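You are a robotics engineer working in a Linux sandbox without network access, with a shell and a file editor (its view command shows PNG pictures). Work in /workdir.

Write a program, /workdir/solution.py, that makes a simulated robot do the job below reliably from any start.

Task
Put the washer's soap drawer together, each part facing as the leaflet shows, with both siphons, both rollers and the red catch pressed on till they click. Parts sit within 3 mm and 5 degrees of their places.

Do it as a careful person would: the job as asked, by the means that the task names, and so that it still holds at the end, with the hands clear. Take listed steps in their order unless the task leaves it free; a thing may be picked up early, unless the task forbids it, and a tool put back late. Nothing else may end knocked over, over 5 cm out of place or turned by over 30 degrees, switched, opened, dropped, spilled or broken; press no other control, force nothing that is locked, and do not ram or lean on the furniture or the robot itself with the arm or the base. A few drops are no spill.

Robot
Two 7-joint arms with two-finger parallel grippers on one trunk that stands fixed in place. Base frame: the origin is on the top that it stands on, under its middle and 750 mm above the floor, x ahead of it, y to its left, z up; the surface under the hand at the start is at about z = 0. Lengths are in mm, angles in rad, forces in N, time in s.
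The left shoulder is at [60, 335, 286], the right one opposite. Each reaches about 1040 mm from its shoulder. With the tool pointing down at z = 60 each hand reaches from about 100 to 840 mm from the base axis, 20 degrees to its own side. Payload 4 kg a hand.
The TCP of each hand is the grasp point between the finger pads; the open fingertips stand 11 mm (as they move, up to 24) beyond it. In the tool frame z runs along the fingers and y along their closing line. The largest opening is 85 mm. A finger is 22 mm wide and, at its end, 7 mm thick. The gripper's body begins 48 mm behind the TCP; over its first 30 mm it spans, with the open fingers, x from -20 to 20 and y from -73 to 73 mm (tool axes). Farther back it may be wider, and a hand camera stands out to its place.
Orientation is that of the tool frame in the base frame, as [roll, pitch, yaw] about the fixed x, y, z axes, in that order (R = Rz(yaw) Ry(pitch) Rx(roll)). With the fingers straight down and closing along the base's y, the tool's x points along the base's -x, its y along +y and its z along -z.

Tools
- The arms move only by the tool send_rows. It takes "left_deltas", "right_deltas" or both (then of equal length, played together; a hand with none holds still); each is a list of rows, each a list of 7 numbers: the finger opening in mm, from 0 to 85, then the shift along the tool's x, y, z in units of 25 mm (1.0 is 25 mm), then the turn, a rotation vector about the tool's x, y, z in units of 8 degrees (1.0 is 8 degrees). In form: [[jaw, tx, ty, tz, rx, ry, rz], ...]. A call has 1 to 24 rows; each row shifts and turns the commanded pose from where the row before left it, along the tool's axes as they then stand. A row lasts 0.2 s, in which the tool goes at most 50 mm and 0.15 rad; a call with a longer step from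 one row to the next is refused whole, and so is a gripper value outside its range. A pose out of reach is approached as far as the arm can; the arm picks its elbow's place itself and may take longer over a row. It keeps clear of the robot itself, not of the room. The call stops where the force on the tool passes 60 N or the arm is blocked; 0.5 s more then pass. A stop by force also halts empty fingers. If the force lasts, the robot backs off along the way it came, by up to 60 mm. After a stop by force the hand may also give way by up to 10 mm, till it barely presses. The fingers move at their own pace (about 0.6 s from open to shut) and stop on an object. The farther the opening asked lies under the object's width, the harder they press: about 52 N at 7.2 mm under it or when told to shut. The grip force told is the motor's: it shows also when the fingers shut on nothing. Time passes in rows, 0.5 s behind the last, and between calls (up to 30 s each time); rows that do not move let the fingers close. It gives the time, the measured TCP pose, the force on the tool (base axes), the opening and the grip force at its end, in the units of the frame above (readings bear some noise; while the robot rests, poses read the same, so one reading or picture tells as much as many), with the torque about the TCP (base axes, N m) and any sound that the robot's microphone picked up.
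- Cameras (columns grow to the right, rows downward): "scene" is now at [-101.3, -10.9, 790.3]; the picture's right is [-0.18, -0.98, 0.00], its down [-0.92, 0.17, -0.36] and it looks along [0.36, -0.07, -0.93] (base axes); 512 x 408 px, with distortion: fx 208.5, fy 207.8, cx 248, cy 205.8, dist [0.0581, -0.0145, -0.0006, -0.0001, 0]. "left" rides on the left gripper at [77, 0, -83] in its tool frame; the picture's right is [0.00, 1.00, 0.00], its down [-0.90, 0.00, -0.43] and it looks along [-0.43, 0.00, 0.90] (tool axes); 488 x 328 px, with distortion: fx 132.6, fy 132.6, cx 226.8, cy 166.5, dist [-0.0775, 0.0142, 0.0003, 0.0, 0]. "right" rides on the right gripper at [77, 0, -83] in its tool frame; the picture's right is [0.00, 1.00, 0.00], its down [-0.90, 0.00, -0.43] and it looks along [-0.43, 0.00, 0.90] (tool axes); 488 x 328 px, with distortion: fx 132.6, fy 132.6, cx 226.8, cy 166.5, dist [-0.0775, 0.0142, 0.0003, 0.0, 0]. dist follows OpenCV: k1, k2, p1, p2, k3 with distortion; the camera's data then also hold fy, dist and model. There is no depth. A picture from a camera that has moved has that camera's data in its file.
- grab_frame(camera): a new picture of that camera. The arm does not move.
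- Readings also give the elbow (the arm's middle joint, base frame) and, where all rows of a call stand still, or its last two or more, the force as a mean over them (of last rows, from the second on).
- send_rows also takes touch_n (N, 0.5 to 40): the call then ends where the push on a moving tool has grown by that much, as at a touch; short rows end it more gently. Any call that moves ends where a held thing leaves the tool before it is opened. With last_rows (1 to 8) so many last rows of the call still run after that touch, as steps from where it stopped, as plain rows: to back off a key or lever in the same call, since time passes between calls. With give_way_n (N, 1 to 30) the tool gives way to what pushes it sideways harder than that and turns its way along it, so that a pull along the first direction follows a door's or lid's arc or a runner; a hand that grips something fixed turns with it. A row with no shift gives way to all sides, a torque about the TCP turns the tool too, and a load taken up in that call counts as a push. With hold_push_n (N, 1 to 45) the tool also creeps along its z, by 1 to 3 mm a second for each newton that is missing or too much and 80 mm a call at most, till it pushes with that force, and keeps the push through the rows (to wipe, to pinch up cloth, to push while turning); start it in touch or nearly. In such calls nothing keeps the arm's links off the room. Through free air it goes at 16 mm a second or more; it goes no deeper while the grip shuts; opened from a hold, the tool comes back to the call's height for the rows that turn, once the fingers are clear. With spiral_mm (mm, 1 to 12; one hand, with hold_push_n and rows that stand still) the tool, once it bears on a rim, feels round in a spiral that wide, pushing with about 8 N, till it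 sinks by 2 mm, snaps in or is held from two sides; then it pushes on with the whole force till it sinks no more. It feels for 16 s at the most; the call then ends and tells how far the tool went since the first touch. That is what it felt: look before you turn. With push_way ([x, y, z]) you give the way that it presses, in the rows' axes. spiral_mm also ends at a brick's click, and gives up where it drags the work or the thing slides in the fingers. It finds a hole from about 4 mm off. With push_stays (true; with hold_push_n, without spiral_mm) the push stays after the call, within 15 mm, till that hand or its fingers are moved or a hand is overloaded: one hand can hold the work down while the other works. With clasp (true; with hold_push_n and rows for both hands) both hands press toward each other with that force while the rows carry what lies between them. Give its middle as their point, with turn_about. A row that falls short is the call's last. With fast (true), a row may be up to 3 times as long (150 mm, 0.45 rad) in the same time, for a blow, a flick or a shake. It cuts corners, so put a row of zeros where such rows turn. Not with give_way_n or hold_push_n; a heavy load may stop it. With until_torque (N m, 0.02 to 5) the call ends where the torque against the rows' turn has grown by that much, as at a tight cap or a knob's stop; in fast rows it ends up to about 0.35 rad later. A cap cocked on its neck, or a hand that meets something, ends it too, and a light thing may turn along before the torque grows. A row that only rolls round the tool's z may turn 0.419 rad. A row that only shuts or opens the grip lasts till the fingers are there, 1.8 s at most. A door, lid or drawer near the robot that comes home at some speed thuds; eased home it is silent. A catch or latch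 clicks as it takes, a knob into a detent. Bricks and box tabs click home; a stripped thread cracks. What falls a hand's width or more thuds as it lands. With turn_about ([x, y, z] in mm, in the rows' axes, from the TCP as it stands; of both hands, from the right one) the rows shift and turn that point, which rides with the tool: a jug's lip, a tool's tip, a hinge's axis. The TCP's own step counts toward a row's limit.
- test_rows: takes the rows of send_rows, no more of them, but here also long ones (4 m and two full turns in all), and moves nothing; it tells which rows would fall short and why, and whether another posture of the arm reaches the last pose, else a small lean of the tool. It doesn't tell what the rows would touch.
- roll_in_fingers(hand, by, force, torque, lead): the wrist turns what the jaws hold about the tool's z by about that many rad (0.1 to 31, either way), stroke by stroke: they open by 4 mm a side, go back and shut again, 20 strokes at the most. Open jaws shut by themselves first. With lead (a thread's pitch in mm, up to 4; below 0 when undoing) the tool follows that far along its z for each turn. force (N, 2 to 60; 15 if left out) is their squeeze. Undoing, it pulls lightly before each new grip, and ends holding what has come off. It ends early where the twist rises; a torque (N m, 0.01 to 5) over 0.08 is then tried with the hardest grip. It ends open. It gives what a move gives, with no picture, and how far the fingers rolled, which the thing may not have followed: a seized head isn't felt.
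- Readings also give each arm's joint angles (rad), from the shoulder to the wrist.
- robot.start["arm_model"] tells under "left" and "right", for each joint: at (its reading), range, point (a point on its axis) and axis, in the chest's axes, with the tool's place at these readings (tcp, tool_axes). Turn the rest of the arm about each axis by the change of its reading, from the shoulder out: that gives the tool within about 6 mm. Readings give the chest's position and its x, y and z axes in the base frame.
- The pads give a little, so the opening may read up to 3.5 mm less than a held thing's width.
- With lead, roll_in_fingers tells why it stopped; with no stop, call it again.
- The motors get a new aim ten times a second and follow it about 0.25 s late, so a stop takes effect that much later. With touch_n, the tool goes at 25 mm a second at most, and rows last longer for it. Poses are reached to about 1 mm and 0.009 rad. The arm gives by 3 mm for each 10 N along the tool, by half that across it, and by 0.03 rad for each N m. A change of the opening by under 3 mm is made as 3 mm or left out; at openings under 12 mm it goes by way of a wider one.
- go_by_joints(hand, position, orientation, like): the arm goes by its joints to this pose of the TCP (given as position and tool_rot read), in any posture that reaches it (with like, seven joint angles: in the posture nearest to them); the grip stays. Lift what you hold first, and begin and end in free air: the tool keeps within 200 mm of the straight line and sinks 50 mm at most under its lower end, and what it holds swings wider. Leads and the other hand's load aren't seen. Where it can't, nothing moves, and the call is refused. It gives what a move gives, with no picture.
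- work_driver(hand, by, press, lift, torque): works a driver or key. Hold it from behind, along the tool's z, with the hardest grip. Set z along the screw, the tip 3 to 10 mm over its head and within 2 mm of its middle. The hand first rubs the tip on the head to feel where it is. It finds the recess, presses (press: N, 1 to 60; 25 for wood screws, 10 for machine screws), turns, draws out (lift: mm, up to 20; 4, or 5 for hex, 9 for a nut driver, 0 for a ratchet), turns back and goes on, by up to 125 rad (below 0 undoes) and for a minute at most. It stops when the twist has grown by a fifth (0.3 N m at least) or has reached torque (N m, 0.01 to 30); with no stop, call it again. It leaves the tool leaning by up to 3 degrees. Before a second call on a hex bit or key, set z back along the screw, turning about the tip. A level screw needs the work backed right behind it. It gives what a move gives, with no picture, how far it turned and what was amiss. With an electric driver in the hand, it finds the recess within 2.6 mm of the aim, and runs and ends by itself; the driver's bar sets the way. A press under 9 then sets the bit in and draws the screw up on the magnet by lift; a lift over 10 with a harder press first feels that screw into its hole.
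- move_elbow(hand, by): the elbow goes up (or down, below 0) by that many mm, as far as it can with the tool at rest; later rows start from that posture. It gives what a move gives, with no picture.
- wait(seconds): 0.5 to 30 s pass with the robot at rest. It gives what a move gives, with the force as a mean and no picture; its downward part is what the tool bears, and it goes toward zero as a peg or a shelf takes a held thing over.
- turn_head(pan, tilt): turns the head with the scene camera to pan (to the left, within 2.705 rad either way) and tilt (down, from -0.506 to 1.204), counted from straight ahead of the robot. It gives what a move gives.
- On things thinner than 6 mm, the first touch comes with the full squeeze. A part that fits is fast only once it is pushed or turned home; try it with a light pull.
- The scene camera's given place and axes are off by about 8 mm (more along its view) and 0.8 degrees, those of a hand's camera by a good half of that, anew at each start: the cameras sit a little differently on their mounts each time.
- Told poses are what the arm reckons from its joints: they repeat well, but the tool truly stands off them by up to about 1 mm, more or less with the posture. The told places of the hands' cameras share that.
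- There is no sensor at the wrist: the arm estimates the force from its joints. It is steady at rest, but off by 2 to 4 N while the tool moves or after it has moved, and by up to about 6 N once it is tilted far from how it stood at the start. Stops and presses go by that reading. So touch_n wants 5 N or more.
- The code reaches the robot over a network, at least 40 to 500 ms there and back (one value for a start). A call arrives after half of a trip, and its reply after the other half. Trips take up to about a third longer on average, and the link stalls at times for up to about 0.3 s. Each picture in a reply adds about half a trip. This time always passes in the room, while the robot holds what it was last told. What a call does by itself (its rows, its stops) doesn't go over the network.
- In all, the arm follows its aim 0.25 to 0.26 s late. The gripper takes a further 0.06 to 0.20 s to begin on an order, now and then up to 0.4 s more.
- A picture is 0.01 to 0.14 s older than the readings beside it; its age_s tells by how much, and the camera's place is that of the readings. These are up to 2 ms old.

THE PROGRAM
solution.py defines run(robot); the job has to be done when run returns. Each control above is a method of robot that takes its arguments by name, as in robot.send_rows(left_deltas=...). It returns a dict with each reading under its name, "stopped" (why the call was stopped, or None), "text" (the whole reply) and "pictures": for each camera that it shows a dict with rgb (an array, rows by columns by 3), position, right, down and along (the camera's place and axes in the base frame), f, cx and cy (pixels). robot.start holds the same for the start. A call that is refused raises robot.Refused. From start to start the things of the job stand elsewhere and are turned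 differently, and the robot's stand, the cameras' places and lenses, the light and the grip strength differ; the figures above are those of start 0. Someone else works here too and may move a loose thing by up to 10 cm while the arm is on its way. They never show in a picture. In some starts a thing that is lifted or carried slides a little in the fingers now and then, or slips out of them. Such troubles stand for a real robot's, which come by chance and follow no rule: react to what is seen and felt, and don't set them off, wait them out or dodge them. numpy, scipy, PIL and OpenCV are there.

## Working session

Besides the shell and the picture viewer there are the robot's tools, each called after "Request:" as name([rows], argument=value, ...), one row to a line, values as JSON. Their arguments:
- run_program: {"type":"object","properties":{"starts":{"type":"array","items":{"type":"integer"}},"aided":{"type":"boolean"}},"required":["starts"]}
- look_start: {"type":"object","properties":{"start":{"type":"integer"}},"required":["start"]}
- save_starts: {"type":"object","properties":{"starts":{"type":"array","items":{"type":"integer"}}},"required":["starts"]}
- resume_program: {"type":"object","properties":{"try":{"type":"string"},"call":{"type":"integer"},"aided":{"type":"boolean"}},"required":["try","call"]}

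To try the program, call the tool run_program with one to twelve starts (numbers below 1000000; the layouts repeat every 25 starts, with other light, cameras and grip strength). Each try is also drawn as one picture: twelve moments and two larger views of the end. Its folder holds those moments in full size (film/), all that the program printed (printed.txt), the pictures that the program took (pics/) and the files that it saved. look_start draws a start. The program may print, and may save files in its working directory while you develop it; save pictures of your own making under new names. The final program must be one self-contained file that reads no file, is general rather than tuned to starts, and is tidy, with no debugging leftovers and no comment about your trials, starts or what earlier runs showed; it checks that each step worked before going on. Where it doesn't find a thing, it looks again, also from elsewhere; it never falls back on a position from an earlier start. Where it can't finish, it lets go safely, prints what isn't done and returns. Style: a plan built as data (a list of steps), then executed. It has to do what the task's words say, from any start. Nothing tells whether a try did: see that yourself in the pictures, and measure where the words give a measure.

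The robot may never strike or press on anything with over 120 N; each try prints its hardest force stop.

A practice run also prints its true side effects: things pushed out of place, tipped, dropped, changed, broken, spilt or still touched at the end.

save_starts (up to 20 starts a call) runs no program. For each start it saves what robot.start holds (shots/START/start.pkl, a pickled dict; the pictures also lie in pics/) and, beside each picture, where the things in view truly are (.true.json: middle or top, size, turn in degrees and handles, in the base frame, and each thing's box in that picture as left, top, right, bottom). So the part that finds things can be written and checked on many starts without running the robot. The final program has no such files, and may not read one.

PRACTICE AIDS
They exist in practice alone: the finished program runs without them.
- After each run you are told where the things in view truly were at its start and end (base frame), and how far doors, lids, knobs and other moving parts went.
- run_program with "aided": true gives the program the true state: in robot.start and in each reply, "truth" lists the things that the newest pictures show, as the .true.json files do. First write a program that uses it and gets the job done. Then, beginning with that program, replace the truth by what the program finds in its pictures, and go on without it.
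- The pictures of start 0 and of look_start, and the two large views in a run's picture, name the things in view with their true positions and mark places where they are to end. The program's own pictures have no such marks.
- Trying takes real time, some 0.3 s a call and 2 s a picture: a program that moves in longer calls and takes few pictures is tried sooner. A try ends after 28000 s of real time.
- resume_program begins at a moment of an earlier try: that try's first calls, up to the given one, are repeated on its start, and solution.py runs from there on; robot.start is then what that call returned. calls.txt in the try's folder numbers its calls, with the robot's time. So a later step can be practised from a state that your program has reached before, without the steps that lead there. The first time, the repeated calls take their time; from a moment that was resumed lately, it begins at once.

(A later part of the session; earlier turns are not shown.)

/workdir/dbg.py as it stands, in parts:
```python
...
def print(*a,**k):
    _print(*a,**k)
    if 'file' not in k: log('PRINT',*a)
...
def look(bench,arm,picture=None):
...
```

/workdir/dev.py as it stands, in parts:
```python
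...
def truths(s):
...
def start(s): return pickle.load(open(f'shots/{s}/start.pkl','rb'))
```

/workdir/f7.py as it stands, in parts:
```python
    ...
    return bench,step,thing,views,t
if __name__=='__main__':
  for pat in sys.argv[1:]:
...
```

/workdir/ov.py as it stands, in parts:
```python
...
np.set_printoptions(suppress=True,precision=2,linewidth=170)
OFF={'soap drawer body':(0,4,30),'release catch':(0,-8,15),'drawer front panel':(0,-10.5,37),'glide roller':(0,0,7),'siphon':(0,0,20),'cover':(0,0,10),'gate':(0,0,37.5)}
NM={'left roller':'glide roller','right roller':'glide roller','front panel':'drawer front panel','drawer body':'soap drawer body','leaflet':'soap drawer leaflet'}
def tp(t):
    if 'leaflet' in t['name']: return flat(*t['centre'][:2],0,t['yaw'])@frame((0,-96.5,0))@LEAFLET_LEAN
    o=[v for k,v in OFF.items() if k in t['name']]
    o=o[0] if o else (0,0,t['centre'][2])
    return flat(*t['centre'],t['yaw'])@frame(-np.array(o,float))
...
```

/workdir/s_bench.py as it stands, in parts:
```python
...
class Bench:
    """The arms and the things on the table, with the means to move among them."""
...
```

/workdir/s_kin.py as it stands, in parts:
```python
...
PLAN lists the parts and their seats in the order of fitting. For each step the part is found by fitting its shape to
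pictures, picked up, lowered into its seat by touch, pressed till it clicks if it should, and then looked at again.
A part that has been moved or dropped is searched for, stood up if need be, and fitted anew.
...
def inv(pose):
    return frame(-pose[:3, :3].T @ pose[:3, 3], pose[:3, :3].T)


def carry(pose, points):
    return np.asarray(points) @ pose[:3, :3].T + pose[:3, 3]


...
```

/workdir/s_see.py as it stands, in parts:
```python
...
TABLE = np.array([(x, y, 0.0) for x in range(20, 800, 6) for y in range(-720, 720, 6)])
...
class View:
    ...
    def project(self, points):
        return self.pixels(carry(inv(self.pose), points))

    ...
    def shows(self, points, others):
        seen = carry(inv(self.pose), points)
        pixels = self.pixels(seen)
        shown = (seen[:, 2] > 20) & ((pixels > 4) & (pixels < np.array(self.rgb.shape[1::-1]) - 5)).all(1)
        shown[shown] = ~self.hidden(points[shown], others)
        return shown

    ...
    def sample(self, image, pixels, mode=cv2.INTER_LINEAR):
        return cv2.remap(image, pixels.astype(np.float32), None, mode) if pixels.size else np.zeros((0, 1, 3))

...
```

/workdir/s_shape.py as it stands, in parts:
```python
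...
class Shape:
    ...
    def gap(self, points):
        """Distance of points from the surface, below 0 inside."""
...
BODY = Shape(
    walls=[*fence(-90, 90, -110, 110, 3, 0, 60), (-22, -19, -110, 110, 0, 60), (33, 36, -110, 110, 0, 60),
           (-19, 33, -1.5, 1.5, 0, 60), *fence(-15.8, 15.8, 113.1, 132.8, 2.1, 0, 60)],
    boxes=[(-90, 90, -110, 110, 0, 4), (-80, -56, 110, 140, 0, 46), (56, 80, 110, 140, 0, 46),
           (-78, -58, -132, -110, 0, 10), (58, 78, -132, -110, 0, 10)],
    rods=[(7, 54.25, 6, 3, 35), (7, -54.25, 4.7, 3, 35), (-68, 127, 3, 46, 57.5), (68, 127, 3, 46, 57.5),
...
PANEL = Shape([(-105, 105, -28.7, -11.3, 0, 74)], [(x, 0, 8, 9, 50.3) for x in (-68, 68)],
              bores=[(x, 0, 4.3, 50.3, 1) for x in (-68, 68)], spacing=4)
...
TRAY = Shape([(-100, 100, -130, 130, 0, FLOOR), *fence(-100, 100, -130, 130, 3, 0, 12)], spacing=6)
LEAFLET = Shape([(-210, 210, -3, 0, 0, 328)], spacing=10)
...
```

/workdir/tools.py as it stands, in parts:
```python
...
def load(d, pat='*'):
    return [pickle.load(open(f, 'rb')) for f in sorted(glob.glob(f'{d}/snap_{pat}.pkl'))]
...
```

View /workdir/o.png

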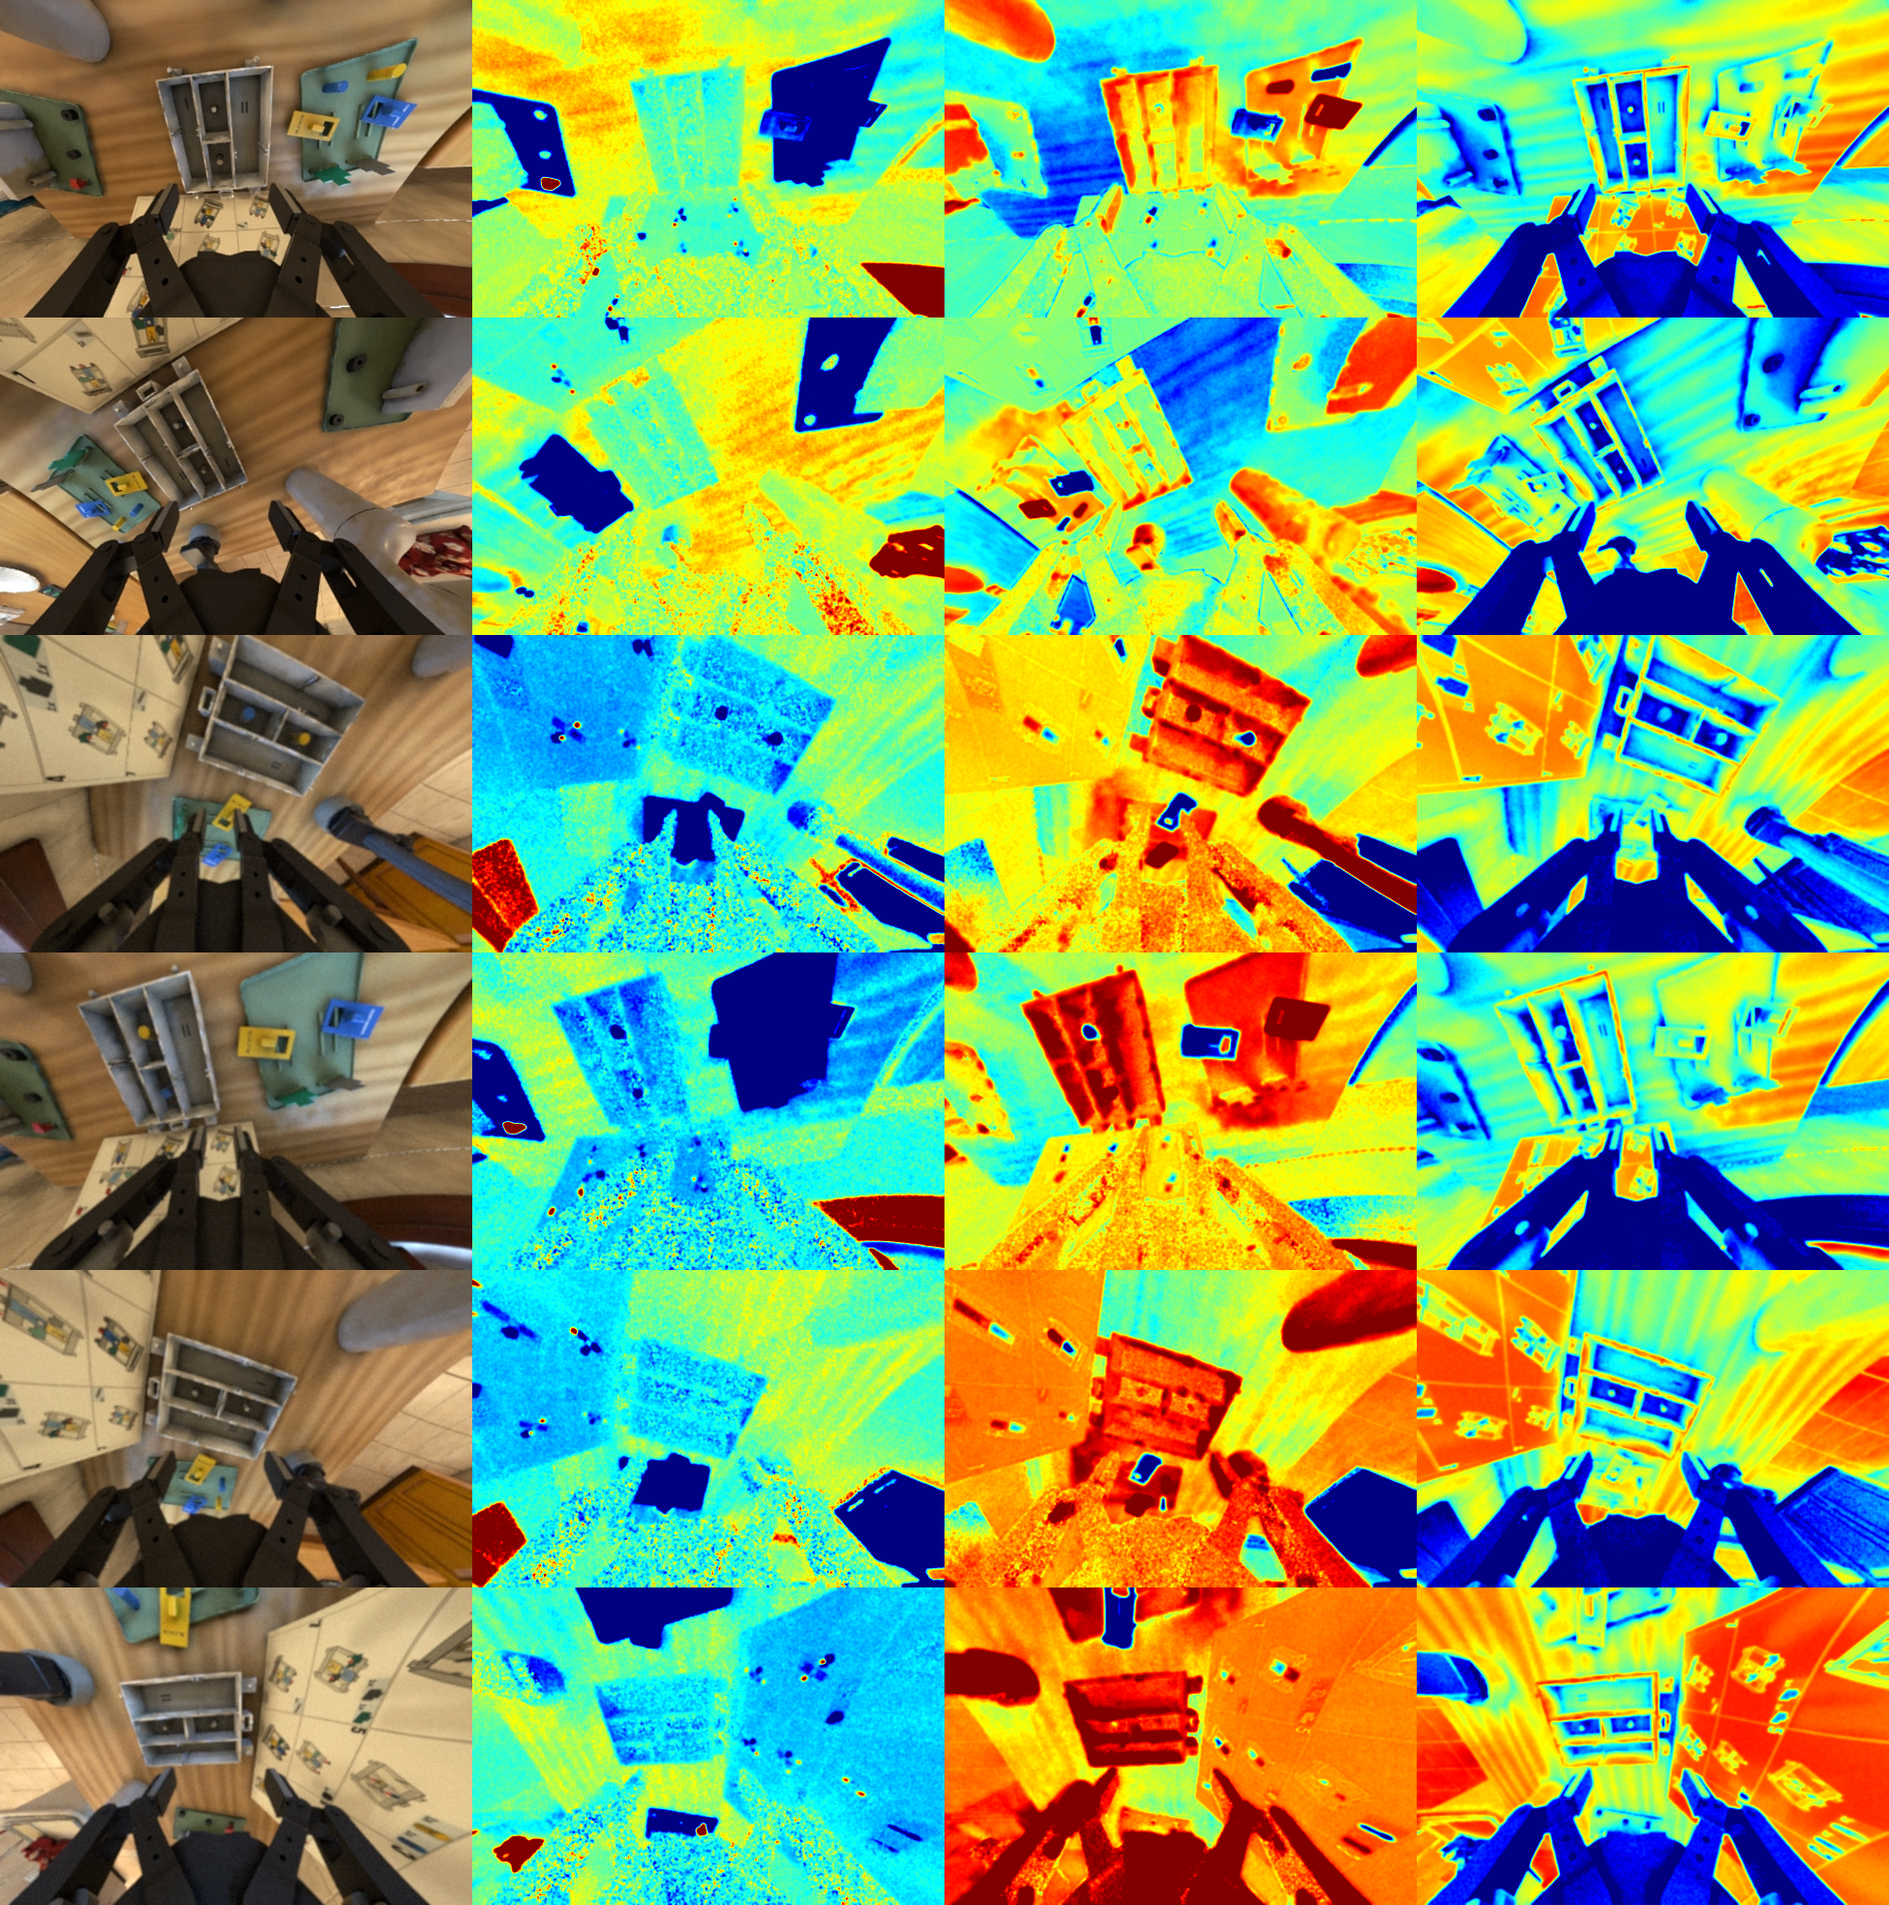

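```bash
cd /workdir && grep -v '^\[[0-9]* c[0-9]*\]    ' runs/033_start315/log.txt | grep -i 'panel' | cut -c1-190 | head -40; ls runs | tr '\n' ' ' | cut -c1-3000; cat dev.py | head -40
```

```text
[48 c17] locate front panel ok v[4, 6, 8] sup 0.58 col 0.80 lin 0.44 shown 0.42 [244.4 323.4   0.1  11.3   0. ] err [-261.6  834.5   -3.9    0.    -0.    27.3] tilt 0 <<<<
[452 c187] confirm front panel NO v[51, 52, 53] sup 0.16 col 0.74 lin -0.05 shown 0.93 [239.5 321.8   0.   11.9   0. ] err [-265.9  831.6   -4.    -0.     0.    27.9] tilt 0 <<<<
[452 c187] locate front panel NO v[51, 52, 53] sup 0.27 col 0.63 lin 0.23 shown 0.91 [393.4 321.5   0.2 -78.9   0. ] err [-117.9  873.7   -3.8   -0.    -0.   -62.9] tilt 0 <<<<
[486 c193] locate front panel ok v[54, 55, 56] sup 0.84 col 1.21 lin 0.52 shown 0.47 [ 265.9 -552.1    4.   -15.9    0. ] err [ 0.4 -1.2  0.   0.  -0.   0.1] tilt 0
[526 c205] confirm front panel ok v[59, 60, 61] sup 0.90 col 1.26 lin 0.62 shown 0.73 [ 265.3 -552.5    4.   -15.5    0. ] err [-0.1 -1.7  0.  -0.  -0.   0.5] tilt 0
[558 c211] confirm front panel ok v[62, 63, 64] sup 0.81 col 1.22 lin 0.63 shown 0.97 [ 265.3 -551.9    4.   -15.5    0. ] err [-0.3 -1.1  0.  -0.  -0.   0.5] tilt 0
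[623 c222] confirm front panel ok v[67, 68, 69] sup 0.79 col 1.21 lin 0.51 shown 0.48 [ 265.8 -552.4    4.   -15.9    0. ] err [ 0.4 -1.4  0.  -0.  -0.   0.1] tilt 0
[782 c252] confirm front panel ok v[81, 82, 83] sup 0.88 col 1.25 lin 0.61 shown 0.74 [ 265.4 -552.6    4.   -15.5    0. ] err [ 0.  -1.8  0.  -0.  -0.   0.5] tilt 0
[816 c258] confirm front panel ok v[84, 85, 86] sup 0.81 col 1.21 lin 0.62 shown 0.97 [ 265.4 -552.1    4.   -15.5    0. ] err [-0.2 -1.3  0.   0.  -0.   0.5] tilt 0
[886 c269] confirm front panel ok v[89, 90, 91] sup 0.83 col 1.19 lin 0.53 shown 0.48 [ 266.1 -552.3    4.   -15.9    0. ] err [ 0.6 -1.3  0.   0.  -0.   0.1] tilt 0
[1296 c340] confirm front panel ok v[124, 125, 126] sup 0.81 col 1.18 lin 0.52 shown 0.48 [ 266.1 -552.7    4.   -15.7    0. ] err [ 0.6 -1.6  0.   0.  -0.   0.3] tilt 0
[1330 c346] confirm front panel ok v[127, 128, 129] sup 0.91 col 1.24 lin 0.57 shown 0.68 [ 265.4 -552.9    4.   -15.5    0. ] err [ 0.1 -2.1  0.   0.  -0.   0.5] tilt 0
[1364 c352] confirm front panel ok v[130, 131, 132] sup 0.91 col 1.28 lin 0.61 shown 0.73 [ 265.5 -552.5    4.   -15.4    0. ] err [ 0.  -1.7  0.   0.   0.   0.6] tilt 0
[1398 c358] confirm front panel ok v[133, 134, 135] sup 0.83 col 1.16 lin 0.64 shown 0.97 [ 265.3 -552.     4.   -15.5    0. ] err [-0.3 -1.2  0.   0.   0.   0.5] tilt 0
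[1566 c404] confirm front panel ok v[149, 150, 151] sup 0.85 col 1.21 lin 0.53 shown 0.46 [ 265.9 -552.1    4.   -15.7    0. ] err [ 0.4 -1.2  0.   0.   0.   0.3] tilt 0
[1599 c410] confirm front panel ok v[152, 153, 154] sup 0.84 col 1.23 lin 0.66 shown 0.68 [ 265.8 -551.8    4.   -15.5    0. ] err [ 0.2 -0.9  0.   0.   0.   0.5] tilt 0
[1716 c466] >> take front panel right  w17.8+9 cost 2.0 tilt 10 from [ 265.8 -551.8    4.   -15.5    0. ]
[1727 c470] confirm front panel ok v[169, 170] sup 0.93 col 1.29 lin 0.59 shown 0.74 [ 265.3 -552.     4.   -15.7    0. ] err [-0.5 -0.3  0.   0.   0.   0.3] tilt 0
[1731 c473] confirm front panel ok v[169, 170, 171] sup 0.89 col 1.18 lin 0.60 shown 0.76 [ 265.3 -552.     4.   -15.7    0. ] err [-0.5 -0.2  0.   0.   0.   0.3] tilt 0
[1738 c477] >> insert front panel right
[1750 c479] inhand front panel [ 0.5 -0.5 -0. ] tilt 1
[1754 c481] inhand front panel [ 0.3 -0.4  0.5] tilt 1
[1765 c489] seatcheck front panel ok v[174, 175] shown 0.93 s0 0.80 err [ 0.7  0.3  0.  -0.  -0.   0.6] tilt 1
[1785 c495] seatcheck front panel ok v[176, 177, 178] shown 0.68 s0 0.89 err [ 1.   0.6  0.  -0.  -0.   0.6] tilt 1
[1815 c501] seatcheck front panel ok v[179, 180, 181] shown 0.68 s0 0.89 err [ 0.8  0.5  0.  -0.  -0.   0.5] tilt 1
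[1815 c503] FINAL front panel [ 0.8 -0.7 -0.   0.   0.   0.   1. ]
002_start1 004_start0 005_start20 006_start0 007_start1 008_start1 008_start24 009_start1 010_start16 011_start16 012_start16 013_start0 013_start1 013_start18 013_start3 013_start4 013_start5 013_start6 013_start8 014_start0 014_start13 014_start2 014_start21 015_start0 016_start0 017_start0 018_start0 018_start13 018_start2 018_start21 019_start10 019_start11 019_start12 019_start14 019_start15 019_start17 019_start19 019_start2 019_start21 019_start22 019_start7 019_start9 020_start19 021_start14 021_start15 021_start19 021_start2 022_start25 022_start26 022_start27 022_start28 022_start29 022_start30 022_start31 022_start33 022_start38 022_start40 022_start43 022_start48 023_start27 024_start0 024_start1 024_start11 024_start12 024_start3 024_start5 024_start6 024_start8 025_start0 025_start11 026_start23 026_start46 026_start51 026_start52 026_start54 026_start57 026_start59 026_start60 026_start63 026_start64 026_start67 026_start70 032_start300 032_start303 032_start305 032_start306 032_start308 032_start311 032_start312 032_start315 032_start317 032_start318 032_start319 032_start322 033_start305 033_start306 033_start315 033_start319 
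import json,pickle,numpy as np
def truths(s):
    T=[];seen=set()
    for c in ('scene','left','right'):
        try: d=json.load(open(f'shots/{s}/pics/000_{c}.true.json'))
        except FileNotFoundError: continue
        for t in d['things']:
            k=(t['name'],tuple(t.get('centre',[])))
            if k in seen or 'yaw' not in t: continue
            seen.add(k); T.append(t)
    return T
def start(s): return pickle.load(open(f'shots/{s}/start.pkl','rb'))
```

```bash
cd /workdir && cat runs/032_start315/printed.txt; ls runs/032_start315/pics | wc -l; cat s_shape.py
```

```text
narrow gate: it isn't where it was seen
narrow gate: the narrow gate can't be made out
narrow gate: the narrow gate can't be made out
not done: narrow gate
342


# ---------------------------------------------------------------- shapes

class Shape:
    """A rigid thing made of boxes (x0, x1, y0, y1, z0, z1) and upright rods (x, y, radius, z0, z1).

    Walls are boxes whose top is lighter than their sides; bores are circles (x, y, radius, z, facing).
    """

    def __init__(self, boxes=(), rods=(), walls=(), bores=(), spacing=3.0):
        blocks = np.array([*walls, *boxes], float).reshape(-1, 3, 2)
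        self.low, self.high = blocks.min(2), blocks.max(2)
        self.rods = np.array(rods, float).reshape(-1, 5)
        self.spacing = spacing
        rows = [row for k in range(len(blocks)) for row in self._box_edges(k, k < len(walls))]
        for x, y, radius, z0, z1 in self.rods:
            rows += self._ring(x, y, radius, z0, -1, z1 - z0) + self._ring(x, y, radius, z1, 1, z1 - z0)
        rows = np.array(rows)
        point, side, cap = rows[:, :3], 0.2 * rows[:, 6:9], 0.2 * rows[:, 9:12]
        buried = np.any([self.gap(point + step) < 0 for step in (side + cap, side - cap, cap - side)], 0)
        holes = [row for x, y, radius, z, facing in bores for row in self._ring(x, y, radius, z, facing, 99)]
        self.edges = np.array([*rows[~buried], *holes])
        self.points = self.edges[:, :3]
        self.middle = (self.points.min(0) + self.points.max(0)) / 2
        self.radius = np.linalg.norm(self.points - self.middle, axis=1).max()

    def _box_edges(self, k, light_top):
        """Rows of: point, direction, the two faces' normals, those faces' widths, light-top flag."""
        low, size, axes = self.low[k], self.high[k] - self.low[k], np.eye(3)
        for along, u, v in ((0, 1, 2), (1, 0, 2), (2, 0, 1)):
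            count = max(1, round(size[along] / self.spacing))
            for a, b, i in np.ndindex(2, 2, count):
                point = low + size * ((i + 0.5) / count * axes[along] + a * axes[u] + b * axes[v])
                yield np.r_[point, axes[along], (2 * a - 1) * axes[u], (2 * b - 1) * axes[v],
                            size[v], size[u], light_top and v == 2 and b]

    def _ring(self, x, y, radius, z, facing, height):
        angles = np.linspace(0, 2 * np.pi, max(8, round(9 * radius / self.spacing)), endpoint=False)
        return [np.r_[x + radius * c, y + radius * s, z, -s, c, 0, c, s, 0, 0, 0, facing, height, 2 * radius, 0]
                for c, s in zip(np.cos(angles), np.sin(angles))]

    def open_edges(self):
        """The rows of `edges` that show from at least two of six places round about.

        A plain rod also has lines along its side, without a second face.
        """
        eyes = self.middle + 4 * self.radius * np.r_[np.eye(3), -np.eye(3)] + 0.7 * self.radius * UP
        rows = list(self.edges[np.sum([~self.hides(self.points, eye) for eye in eyes], 0) > 1])
        angles = np.linspace(0, 2 * np.pi, 16, endpoint=False)
        for x, y, radius, z0, z1 in () if len(self.low) else self.rods:
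            rows += [np.r_[x + radius * c, y + radius * s, z, UP, c, s, np.zeros(7)]
                     for c, s in zip(np.cos(angles), np.sin(angles)) for z in np.arange(z0 + 1, z1, self.spacing)]
        return np.array(rows)

    def skin(self):
        """Points spread over the surface, and their outward normals, each as long as its share of the area."""
        pitch, rows, axes = 1 + self.radius / 9, [], np.eye(3)
        for low, size in zip(self.low, self.high - self.low):
            for w, u, v in ((0, 1, 2), (1, 0, 2), (2, 0, 1)):
                m, n = np.ceil(size[[u, v]] / pitch).astype(int)
                rows += [np.r_[low + size * (far * axes[w] + (i + 0.5) / m * axes[u] + (j + 0.5) / n * axes[v]),
                               (2 * far - 1) * axes[w] * size[u] * size[v] / (m * n)]
                         for far, i, j in np.ndindex(2, m, n)]
        for x, y, radius, z0, z1 in self.rods:
            m, n = np.ceil(np.array([2 * np.pi * radius, z1 - z0]) / pitch).astype(int)
            for angle in np.arange(m) * 2 * np.pi / m:
                out = radius * np.array([np.cos(angle), np.sin(angle), 0])
                rows += [np.r_[out + (x, y, z0 + (j + 0.5) / n * (z1 - z0)), out * 2 * np.pi * (z1 - z0) / (m * n)]
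                         for j in range(n)]
                rows += [np.r_[share * out + (x, y, z), facing * UP * share / 1.2 * np.pi * radius ** 2 / m]
                         for share in (0.4, 0.8) for z, facing in ((z0, -1), (z1, 1))]
        rows = np.array(rows)
        rows = rows[self.gap(rows[:, :3] + 0.2 * unit(rows[:, 3:])) > 0]
        return rows[:, :3], rows[:, 3:]

    def gap(self, points):
        """Distance of points from the surface, below 0 inside."""
        points = points[..., None, :]
        over = np.maximum(self.low - points, points - self.high)
        x, y, radius, z0, z1 = self.rods.T
        rod = np.stack([np.hypot(points[..., 0] - x, points[..., 1] - y) - radius,
                        np.maximum(z0 - points[..., 2], points[..., 2] - z1)], -1)
        gaps = [np.linalg.norm(np.maximum(part, 0), axis=-1) + np.minimum(part.max(-1), 0) for part in (over, rod)]
        return np.concatenate(gaps, -1).min(-1)

    def hides(self, points, eye, grow=-0.1):
        """Whether the shape lies between each point and the eye."""
        ray = eye - points
        ray = np.where(np.abs(ray) < 1e-6, 1e-6, ray)
        enter, leave = np.zeros((len(points), 1)), np.ones((len(points), 1))
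        for axis in range(3):
            a = (self.low[:, axis] - grow - points[:, axis, None]) / ray[:, axis, None]
            b = (self.high[:, axis] + grow - points[:, axis, None]) / ray[:, axis, None]
            enter, leave = np.maximum(enter, np.minimum(a, b)), np.minimum(leave, np.maximum(a, b))
        hidden = (leave > enter).any(1)
        for x, y, radius, z0, z1 in self.rods:
            offset = points[:, :2] - (x, y)
            square, half = (ray[:, :2] ** 2).sum(1), (offset * ray[:, :2]).sum(1)
            root = np.sqrt(np.maximum(half ** 2 - square * ((offset ** 2).sum(1) - (radius + grow) ** 2), 0))
            a, b = (z0 - grow - points[:, 2]) / ray[:, 2], (z1 + grow - points[:, 2]) / ray[:, 2]
            enter = np.maximum(np.maximum((-half - root) / square, np.minimum(a, b)), 0)
            hidden |= np.minimum(np.minimum((root - half) / square, np.maximum(a, b)), 1) > enter
        return hidden

    def outline(self, eye, focal):
        """Edge points that show from the eye: places, directions, outward normals and kinds.

        The kind is 1 on a contour, 0 on a crease, and 2 more at the light top of a wall.
        """
        edges = self.edges
        ray = eye - self.points
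        scale = focal / (ray ** 2).sum(1)
        side, cap = (ray * edges[:, 6:9]).sum(1), (ray * edges[:, 9:12]).sum(1)
        side_px, cap_px = side * scale * edges[:, 12], cap * scale * edges[:, 13]
        contour = (side > 0) != (cap > 0)
        crease = (side_px > 3) & (cap_px > np.where(edges[:, 14] > 0, 1.2, 3))
        keep = contour | crease
        outward = np.where((side > 0)[:, None] & contour[:, None], edges[:, 9:12], edges[:, 6:9])
        rows = [np.c_[edges[:, :6], outward, contour + 2 * edges[:, 14]][keep]]
        for x, y, radius, z0, z1 in self.rods:
            toward = eye[:2] - (x, y)
            if np.hypot(*toward) > 1.2 * radius:
                heights = np.arange(z0 + 1, z1, self.spacing / 1.5)
                for sign in (1, -1):
                    angle = np.arctan2(toward[1], toward[0]) + sign * np.arccos(radius / np.hypot(*toward))
                    c, s = np.cos(angle), np.sin(angle)
                    rows.append(np.array([[x + radius * c, y + radius * s, z, 0, 0, 1, c, s, 0, 1] for z in heights]))
        rows = np.concatenate(rows)
        rows = rows[~self.hides(rows[:, :3], eye)]
        return rows[:, :3], rows[:, 3:6], rows[:, 6:9], rows[:, 9].astype(int)


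def foot_of(shape, pose):
    return carry(pose, shape.points)[:, 2].min()


def fence(x0, x1, y0, y1, thick, z0, z1):
    return [(x0, x0 + thick, y0, y1, z0, z1), (x1 - thick, x1, y0, y1, z0, z1),
            (x0, x1, y0, y0 + thick, z0, z1), (x0, x1, y1 - thick, y1, z0, z1)]


def gate_shape(width):
    return Shape([(-width / 2, width / 2, -2, 2, 0, 55), (-13, 13, -2, 2, 55, 75)])


def tip_reach(opening):
    """How far the fingertips stand beyond the TCP."""
    return 24 - 13 * (opening / 85) ** 2.5


@functools.lru_cache(maxsize=None)
def hand_shape(opening):
    """Fingers, links, gripper body and camera in the tool frame, for a whole number of mm of opening."""
    half, tip = opening / 2, tip_reach(opening)
    finger = [(11, half, half + 7, 37.5, 0), (8, half + 7, half + 14, 42, 14), (14, half, half + 22, 58, 37),
              (20, max(4, half - 14), half + 20, 90, 52), (12, half + 14, half + 36, 80, 42),
              (12, half + 14, 50 + half / 2, 80, 58)]
    boxes = [(-wide, wide, side * inner, side * outer, tip - back, tip - front)
             for wide, inner, outer, back, front in finger for side in (1, -1)]
    boxes += [(-20, 20, -64 - opening / 9, 64 + opening / 9, -78, -48), (-38, 38, -42, 42, -150, -78)]
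    return Shape(boxes, spacing=8)


CAMERA_HOUSING = Shape([(45, 100, -50, 50, -120, -66)], spacing=20)
TRUNK = Shape(rods=[(0, 0, 48, 0, 60), (0, 0, 42, 60, 900)], spacing=25)
ARM_BASES = Shape(rods=[(60, 330, 50, 0, 340), (60, -330, 50, 0, 340)], spacing=25)
FIXTURES = ((TRUNK, frame()), (ARM_BASES, frame()))

# The drawer's frame: origin under the middle of its box, y toward the rear, where the rollers go.
BODY = Shape(
    walls=[*fence(-90, 90, -110, 110, 3, 0, 60), (-22, -19, -110, 110, 0, 60), (33, 36, -110, 110, 0, 60),
           (-19, 33, -1.5, 1.5, 0, 60), *fence(-15.8, 15.8, 113.1, 132.8, 2.1, 0, 60)],
    boxes=[(-90, 90, -110, 110, 0, 4), (-80, -56, 110, 140, 0, 46), (56, 80, 110, 140, 0, 46),
           (-78, -58, -132, -110, 0, 10), (58, 78, -132, -110, 0, 10)],
    rods=[(7, 54.25, 6, 3, 35), (7, -54.25, 4.7, 3, 35), (-68, 127, 3, 46, 57.5), (68, 127, 3, 46, 57.5),
          (-68, -122, 4, 10, 49), (68, -122, 4, 10, 49)],
    spacing=5)
WIDE_SIPHON, NARROW_SIPHON = (Shape(rods=[(0, 0, 9.4, 0, 40)], bores=[(0, 0, bore, 0, -1)]) for bore in (6.3, 5))
COVER = Shape([(-25.5, 25.5, -52, -43.2, 0, 4), (-25.5, 25.5, -20.2, 52, 0, 4), (-25.5, -15.9, -52, 52, 0, 4),
               (15.9, 25.5, -52, 52, 0, 4), (-5.8, 5.8, -12.8, 12.8, 4, 20)])
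WIDE_GATE, NARROW_GATE = gate_shape(64), gate_shape(50)
ROLLER = Shape(rods=[(0, 0, 12, 0, 14)], bores=[(0, 0, 3.3, 14, 1), (0, 0, 3.3, 0, -1)], spacing=2.5)
CATCH = Shape([(-12, 12, -6, 6, 0, 30), (-9.2, 9.2, -21.6, -6, 25.5, 29.5)], spacing=2)
PANEL = Shape([(-105, 105, -28.7, -11.3, 0, 74)], [(x, 0, 8, 9, 50.3) for x in (-68, 68)],
              bores=[(x, 0, 4.3, 50.3, 1) for x in (-68, 68)], spacing=4)
FLOOR = 4
TRAY = Shape([(-100, 100, -130, 130, 0, FLOOR), *fence(-100, 100, -130, 130, 3, 0, 12)], spacing=6)
LEAFLET = Shape([(-210, 210, -3, 0, 0, 328)], spacing=10)
LEAFLET_LEAN = turned("x", -36)
WALL_BEHIND_LEAFLET = 195
```

```bash
cd /workdir && ls runs/032_start315 runs/032_start315/film; ls runs/032_start315/pics | tail -32 | tr '\n' ' '; cat > h3.py <<'E'
import cv2,glob,numpy as np
fs=sorted(glob.glob('runs/032_start315/pics/*.png'))[-16:]
ims=[cv2.putText(np.clip(cv2.imread(f)*1.4,0,255).astype(np.uint8),f.split('/')[-1],(5,20),0,.6,(0,255,255),2) for f in fs]
cv2.imwrite('o.png',np.vstack([np.hstack(ims[i:i+4]) for i in range(0,16,4)]))
E
python h3.py
```

```text
runs/032_start315:
calls.txt
film
film.png
pics
printed.txt
solution.py

runs/032_start315/film:
00_0s.png
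01_35s.png
02_108s.png
03_168s.png
04_243s.png
05_342s.png
06_507s.png
07_723s.png
08_1023s.png
09_1226s.png
10_1438s.png
11_1668s.png
473_right.json 473_right.png 484_right.json 484_right.png 487_right.json 487_right.png 489_right.json 489_right.png 491_right.json 491_right.png 494_right.json 494_right.png 501_right.json 501_right.png 503_right.json 503_right.png 508_right.json 508_right.png 511_right.json 511_right.png 513_right.json 513_right.png 515_right.json 515_right.png 517_right.json 517_right.png 519_right.json 519_right.png 521_right.json 521_right.png 523_right.json 523_right.png 
```

View /workdir/o.png

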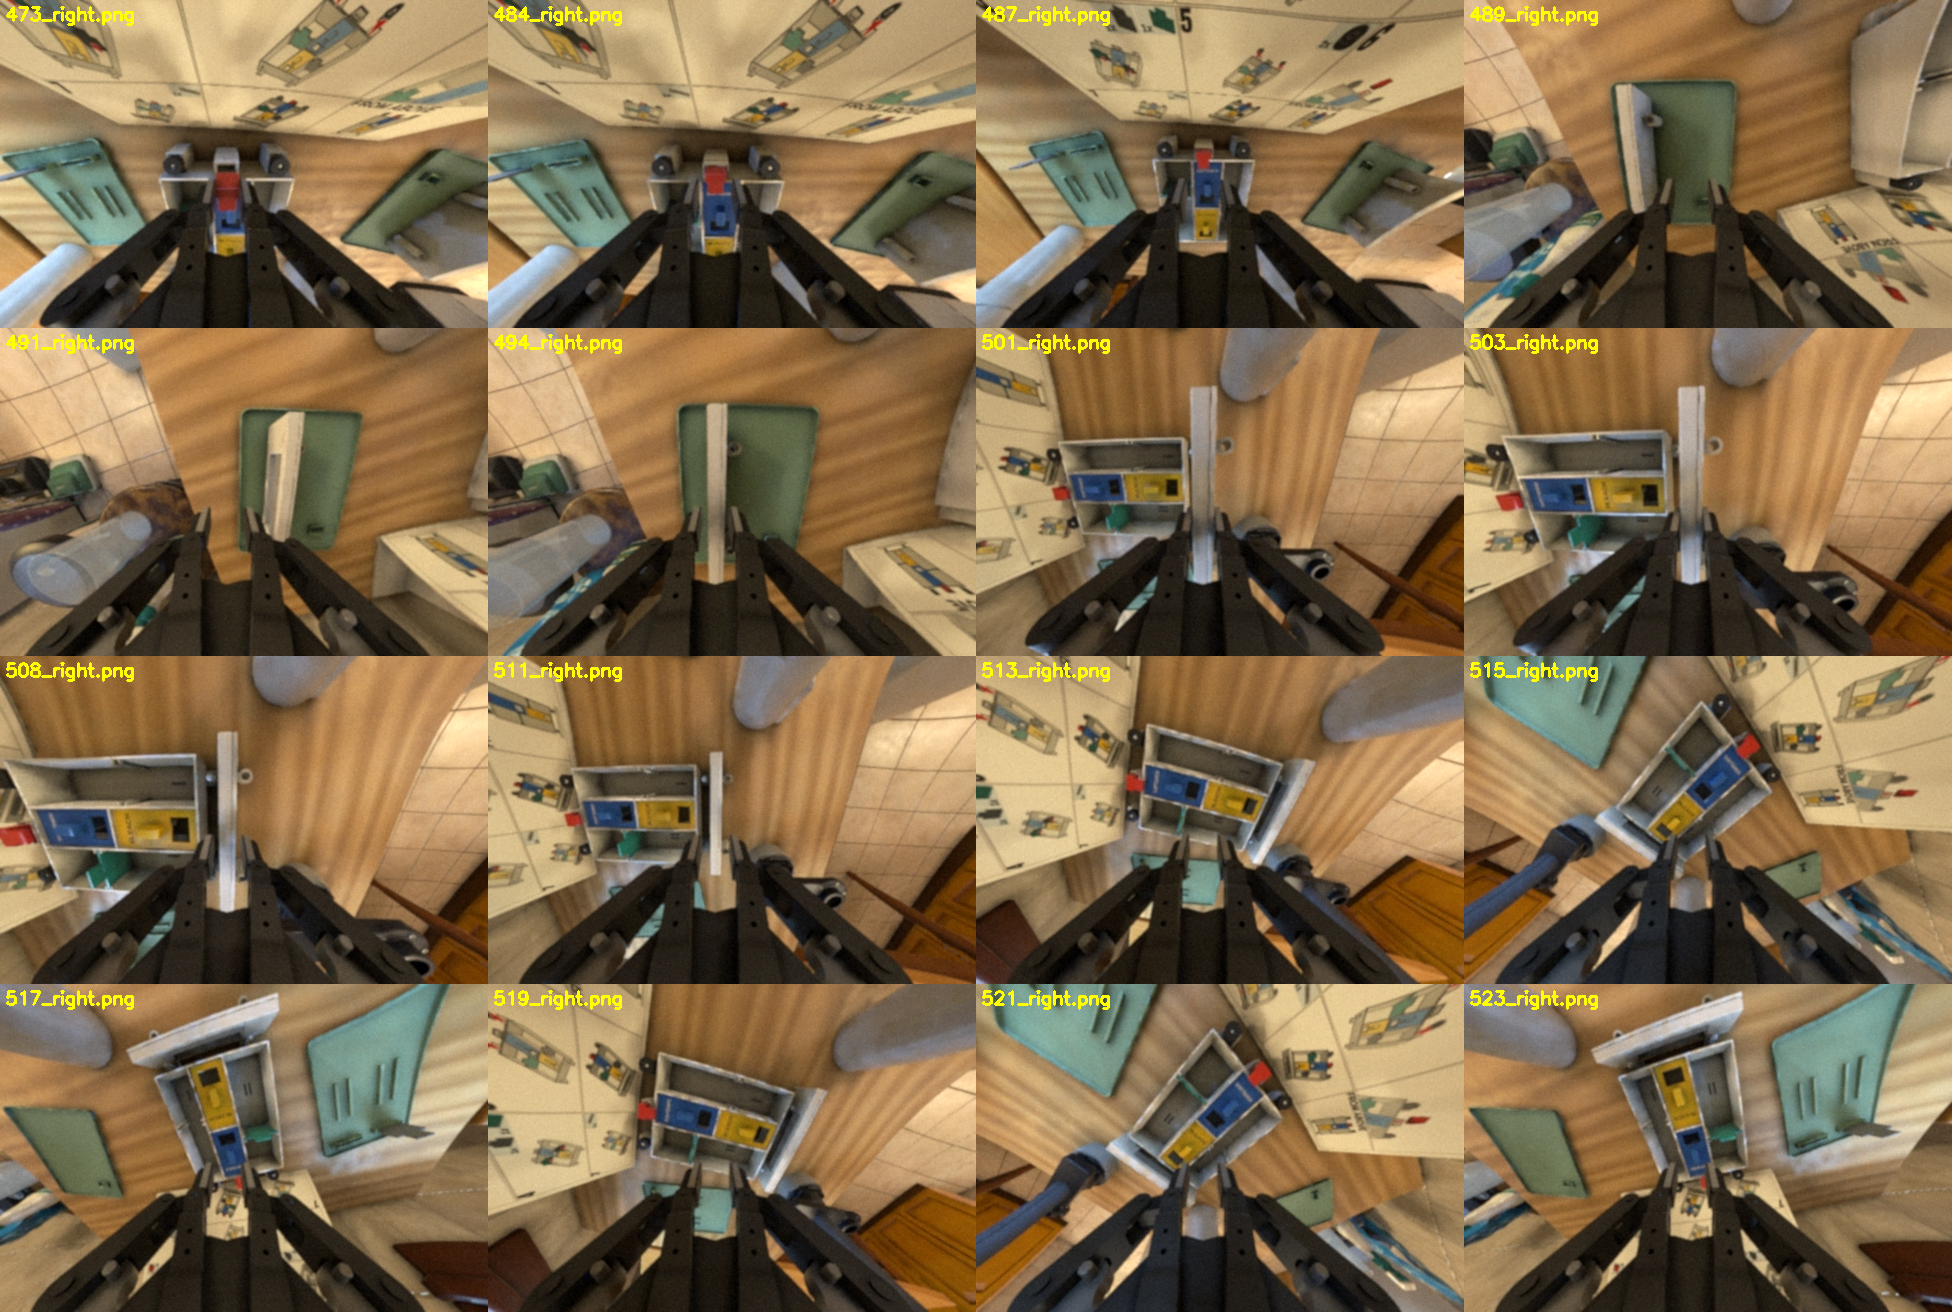

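```bash
cd /workdir && cat > l1.py <<'E'
from ov import *
from dev import *
import sys,os
class R: pass
def stats(s):
    r=R(); r.start=start(s); b=Bench(r); T=truths(s); others=[]
    sh={'soap drawer body':BODY,'leaflet':LEAFLET,'tray':TRAY,'panel':PANEL}
    for t in T:
        for k,v in sh.items():
            if k in t['name']: others.append((v,tp(t)))
    pts=np.concatenate([carry(p,s_.points) for s_,p in others]); hull=cv2.convexHull(pts[pts[:,2]<10,:2].astype(np.float32))
    g=TABLE[::7]; g=g[[cv2.pointPolygonTest(hull,(x,y),True)>-25 and x<480 for x,y,_ in g]]
    out=[]
    for arm in b.arms:
        v=look(b,arm,r.start['pictures'].get(arm.name)); ok=v.shows(g,others)
        for s_,p in others: ok&=s_.gap(carry(inv(p),g))>15
        if ok.sum()<20: out.append([0]*7); continue
        t=v.sample(cv2.GaussianBlur(v.tones,None,2),v.project(g[ok])[:,None])[:,0]
        keep=t[:,0]>np.median(t[:,0])-.12; t=t[keep]
        lo,md,hi=np.percentile(t,(8,50,92),axis=0)
        noise=np.median(np.abs(v.rgb-cv2.medianBlur(v.rgb,3)))+np.mean(np.minimum(np.abs(v.rgb-cv2.medianBlur(v.rgb,3)),4))
        out.append([*(hi-lo),md[1],md[2],noise,(v.rgb.max(2)>240).mean()])
    return np.array(out)
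if __name__=='__main__':
    res=pickle.load(open('l1.pkl','rb')) if os.path.exists('l1.pkl') else {}
    for s in sorted(int(d) for d in os.listdir('shots')):
        if s not in res:
            try: res[s]=stats(s)
            except Exception as e: print(s,repr(e))
    pickle.dump(res,open('l1.pkl','wb'))
    S=np.array(list(res)); A=np.array(list(res.values()))
    for name,val in (('cool spread',A[:,:,1].max(1)),('bright spread',A[:,:,2].max(1)),('dark',-np.where(A[:,:,4]>0,A[:,:,4],9).min(1)),('bright',A[:,:,4].max(1)),('noise',A[:,:,5].max(1)),('glare',A[:,:,6].max(1)),('coolest',np.where(A[:,:,4]>0,A[:,:,3],-9).max(1)),('warmest',-A[:,:,3].min(1))):
        o=np.argsort(-val); print(name,'med %.2f'%np.median(val),' '.join(f'{S[i]}:{val[i]:.2f}' for i in o[:14]),'| 315:',val[S==315])
E
OMP_NUM_THREADS=1 python l1.py
```

```text
cool spread med 0.25 228:0.53 2:0.43 214:0.43 201:0.42 227:0.39 14:0.37 288:0.37 202:0.36 223:0.36 18:0.35 292:0.35 13:0.35 230:0.35 251:0.35 | 315: []
bright spread med 0.49 228:0.78 2:0.72 252:0.71 238:0.67 13:0.67 208:0.66 257:0.64 292:0.64 7:0.64 216:0.63 276:0.62 267:0.62 201:0.62 282:0.61 | 315: []
dark med -4.36 237:-4.06 258:-4.09 210:-4.13 231:-4.14 243:-4.15 17:-4.16 8:-4.18 4:-4.19 226:-4.19 207:-4.20 268:-4.20 280:-4.20 273:-4.20 292:-4.21 | 315: []
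bright med 4.45 220:4.82 238:4.79 236:4.72 286:4.69 12:4.68 204:4.68 221:4.67 263:4.66 21:4.65 13:4.64 223:4.64 7:4.62 200:4.61 234:4.61 | 315: []
noise med 1.97 237:2.56 290:2.49 2:2.48 221:2.45 4:2.43 261:2.42 212:2.41 258:2.40 242:2.40 225:2.39 14:2.37 254:2.36 202:2.36 262:2.34 | 315: []
glare med 0.00 13:0.07 220:0.07 232:0.05 238:0.05 2:0.04 290:0.04 260:0.04 19:0.04 246:0.04 5:0.04 202:0.03 12:0.03 276:0.03 200:0.03 | 315: []
coolest med -0.52 228:-0.41 236:-0.41 201:-0.41 288:-0.41 251:-0.42 13:-0.42 18:-0.43 248:-0.43 6:-0.44 262:-0.45 225:-0.45 246:-0.45 260:-0.45 213:-0.45 | 315: []
warmest med 0.57 8:0.69 292:0.65 250:0.65 269:0.65 274:0.65 222:0.64 258:0.63 265:0.63 285:0.63 221:0.63 263:0.62 267:0.62 218:0.62 207:0.62 | 315: []
```

Request:
save_starts(starts=[315,500,501,502,503,504,505,506,507,508,509,510,511,512,513,514,515,516,517,518])

```text
shots/315: start.pkl, pics/000_scene.true.json, pics/000_right.true.json, pics/000_left.true.json
shots/500: start.pkl, pics/000_scene.true.json, pics/000_right.true.json, pics/000_left.true.json
shots/501: start.pkl, pics/000_scene.true.json, pics/000_right.true.json, pics/000_left.true.json
shots/502: start.pkl, pics/000_scene.true.json, pics/000_right.true.json, pics/000_left.true.json
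shots/503: start.pkl, pics/000_scene.true.json, pics/000_right.true.json, pics/000_left.true.json
shots/504: start.pkl, pics/000_scene.true.json, pics/000_right.true.json, pics/000_left.true.json
shots/505: start.pkl, pics/000_scene.true.json, pics/000_right.true.json, pics/000_left.true.json
shots/506: start.pkl, pics/000_scene.true.json, pics/000_right.true.json, pics/000_left.true.json
shots/507: start.pkl, pics/000_scene.true.json, pics/000_right.true.json, pics/000_left.true.json
shots/508: start.pkl, pics/000_scene.true.json, pics/000_right.true.json, pics/000_left.true.json
shots/509: start.pkl, pics/000_scene.true.json, pics/000_right.true.json, pics/000_left.true.json
shots/510: start.pkl, pics/000_scene.true.json, pics/000_right.true.json, pics/000_left.true.json
shots/511: start.pkl, pics/000_scene.true.json, pics/000_right.true.json, pics/000_left.true.json
shots/512: start.pkl, pics/000_scene.true.json, pics/000_right.true.json, pics/000_left.true.json
shots/513: start.pkl, pics/000_scene.true.json, pics/000_right.true.json, pics/000_left.true.json
shots/514: start.pkl, pics/000_scene.true.json, pics/000_right.true.json, pics/000_left.true.json
shots/515: start.pkl, pics/000_scene.true.json, pics/000_right.true.json, pics/000_left.true.json
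shots/516: start.pkl, pics/000_scene.true.json, pics/000_right.true.json, pics/000_left.true.json
shots/517: start.pkl, pics/000_scene.true.json, pics/000_right.true.json, pics/000_left.true.json
shots/518: start.pkl, pics/000_scene.true.json, pics/000_right.true.json, pics/000_left.true.json
```

```bash
cd /workdir && OMP_NUM_THREADS=1 python l1.py; cat mk.sh mkf.sh mkt.sh; cat hook_common.py | head -30; cat ed.py
```

```text
cool spread med 0.25 228:0.53 2:0.43 214:0.43 201:0.42 227:0.39 14:0.37 288:0.37 202:0.36 223:0.36 514:0.36 18:0.35 292:0.35 503:0.35 13:0.35 | 315: [0.32]
bright spread med 0.49 228:0.78 2:0.72 252:0.71 238:0.67 13:0.67 208:0.66 516:0.65 257:0.64 292:0.64 517:0.64 503:0.64 7:0.64 216:0.63 276:0.62 | 315: [0.28]
dark med -4.34 237:-4.06 258:-4.09 210:-4.13 231:-4.14 243:-4.15 17:-4.16 508:-4.17 515:-4.18 8:-4.18 4:-4.19 226:-4.19 207:-4.20 268:-4.20 280:-4.20 | 315: [-4.25]
bright med 4.44 220:4.82 238:4.79 236:4.72 286:4.69 12:4.68 513:4.68 204:4.68 221:4.67 263:4.66 21:4.65 13:4.64 223:4.64 7:4.62 200:4.61 | 315: [4.35]
noise med 1.97 237:2.56 290:2.49 2:2.48 518:2.47 221:2.45 4:2.43 261:2.42 212:2.41 510:2.40 258:2.40 242:2.40 225:2.39 14:2.37 254:2.36 | 315: [1.88]
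glare med 0.00 13:0.07 220:0.07 513:0.06 232:0.05 514:0.05 238:0.05 2:0.04 290:0.04 260:0.04 19:0.04 246:0.04 503:0.04 5:0.04 202:0.03 | 315: [0.01]
coolest med -0.52 228:-0.41 236:-0.41 201:-0.41 288:-0.41 251:-0.42 13:-0.42 511:-0.42 514:-0.43 18:-0.43 248:-0.43 501:-0.44 6:-0.44 262:-0.45 225:-0.45 | 315: [-0.51]
warmest med 0.57 8:0.69 509:0.66 515:0.66 292:0.65 250:0.65 269:0.65 274:0.65 222:0.64 258:0.63 265:0.63 285:0.63 500:0.63 221:0.63 263:0.62 | 315: [0.56]
cat s_kin.py s_shape.py s_see.py s_parts.py s_arm.py s_bench.py s_find.py s_job.py dbg.py > solution.py
cat s_kin.py s_shape.py s_see.py s_parts.py s_arm.py s_bench.py s_find.py s_job.py > solution.py
(cat s_kin.py s_shape.py s_see.py s_parts.py s_arm.py s_bench.py s_find.py s_job.py dbg.py hook_common.py hook_toss.py; echo "WHICH='$*'.split()") > solution.py


def toss(bench,arm,step,rng,f=None):
    _,tool=bench.best_stance(arm,step.kind,bench.seat(step),arm.grasp,arm.width,bench.standing())
    goal=overhead(tool); j0=arm.joints; j1=arm.chain.inverse(goal)[0]; f=rng.uniform(0.05,0.9) if f is None else f
    mid=arm.chain.forward(j0+(j1-j0)*f)[0][0]; nxt=arm.chain.forward(j0+(j1-j0)*(f+.1))[0][0]
    d=unit((nxt-mid)[:3,3]*(1,1,0)); mid=frame(-45*d)@mid; mid[2,3]=185
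    bench.travel(arm,mid,[frame(90*d)@mid])
    s=(arm.tool[:3,:3].T@d*28/25).tolist()
    arm.send([[0,*s,0,0,0]]+[[arm.width+5,*s,0,0,0]]*2); arm.jaw=arm.width+5; arm.aim=arm.tool
    arm.send(arm.still(5)); log('TOSSED',step.name,round(f,2))
def true_of(bench,arm,step):
    look(bench,arm); n=NM.get(step.name,step.name); ts=[t for k,t in G['truth'].items() if n in k]
    if 'roller' in n:
        o=[p.pose[:3,3] for s,p in bench.parts.items() if 'roller' in s.name and s is not step and p.pose is not None]
        ts=sorted(ts,key=lambda t:-np.linalg.norm(t['centre']-o[0])) if o else ts
    return ts[0]
def sub(f,a,b):
    s=open(f).read(); assert s.count(a)==1,(f,a,s.count(a)); open(f,'w').write(s.replace(a,b))
def between(f,a,b,new):
    s=open(f).read(); i=s.index(a); j=s.index(b,i+1) if b else len(s); open(f,'w').write(s[:i]+new+s[j:])
```

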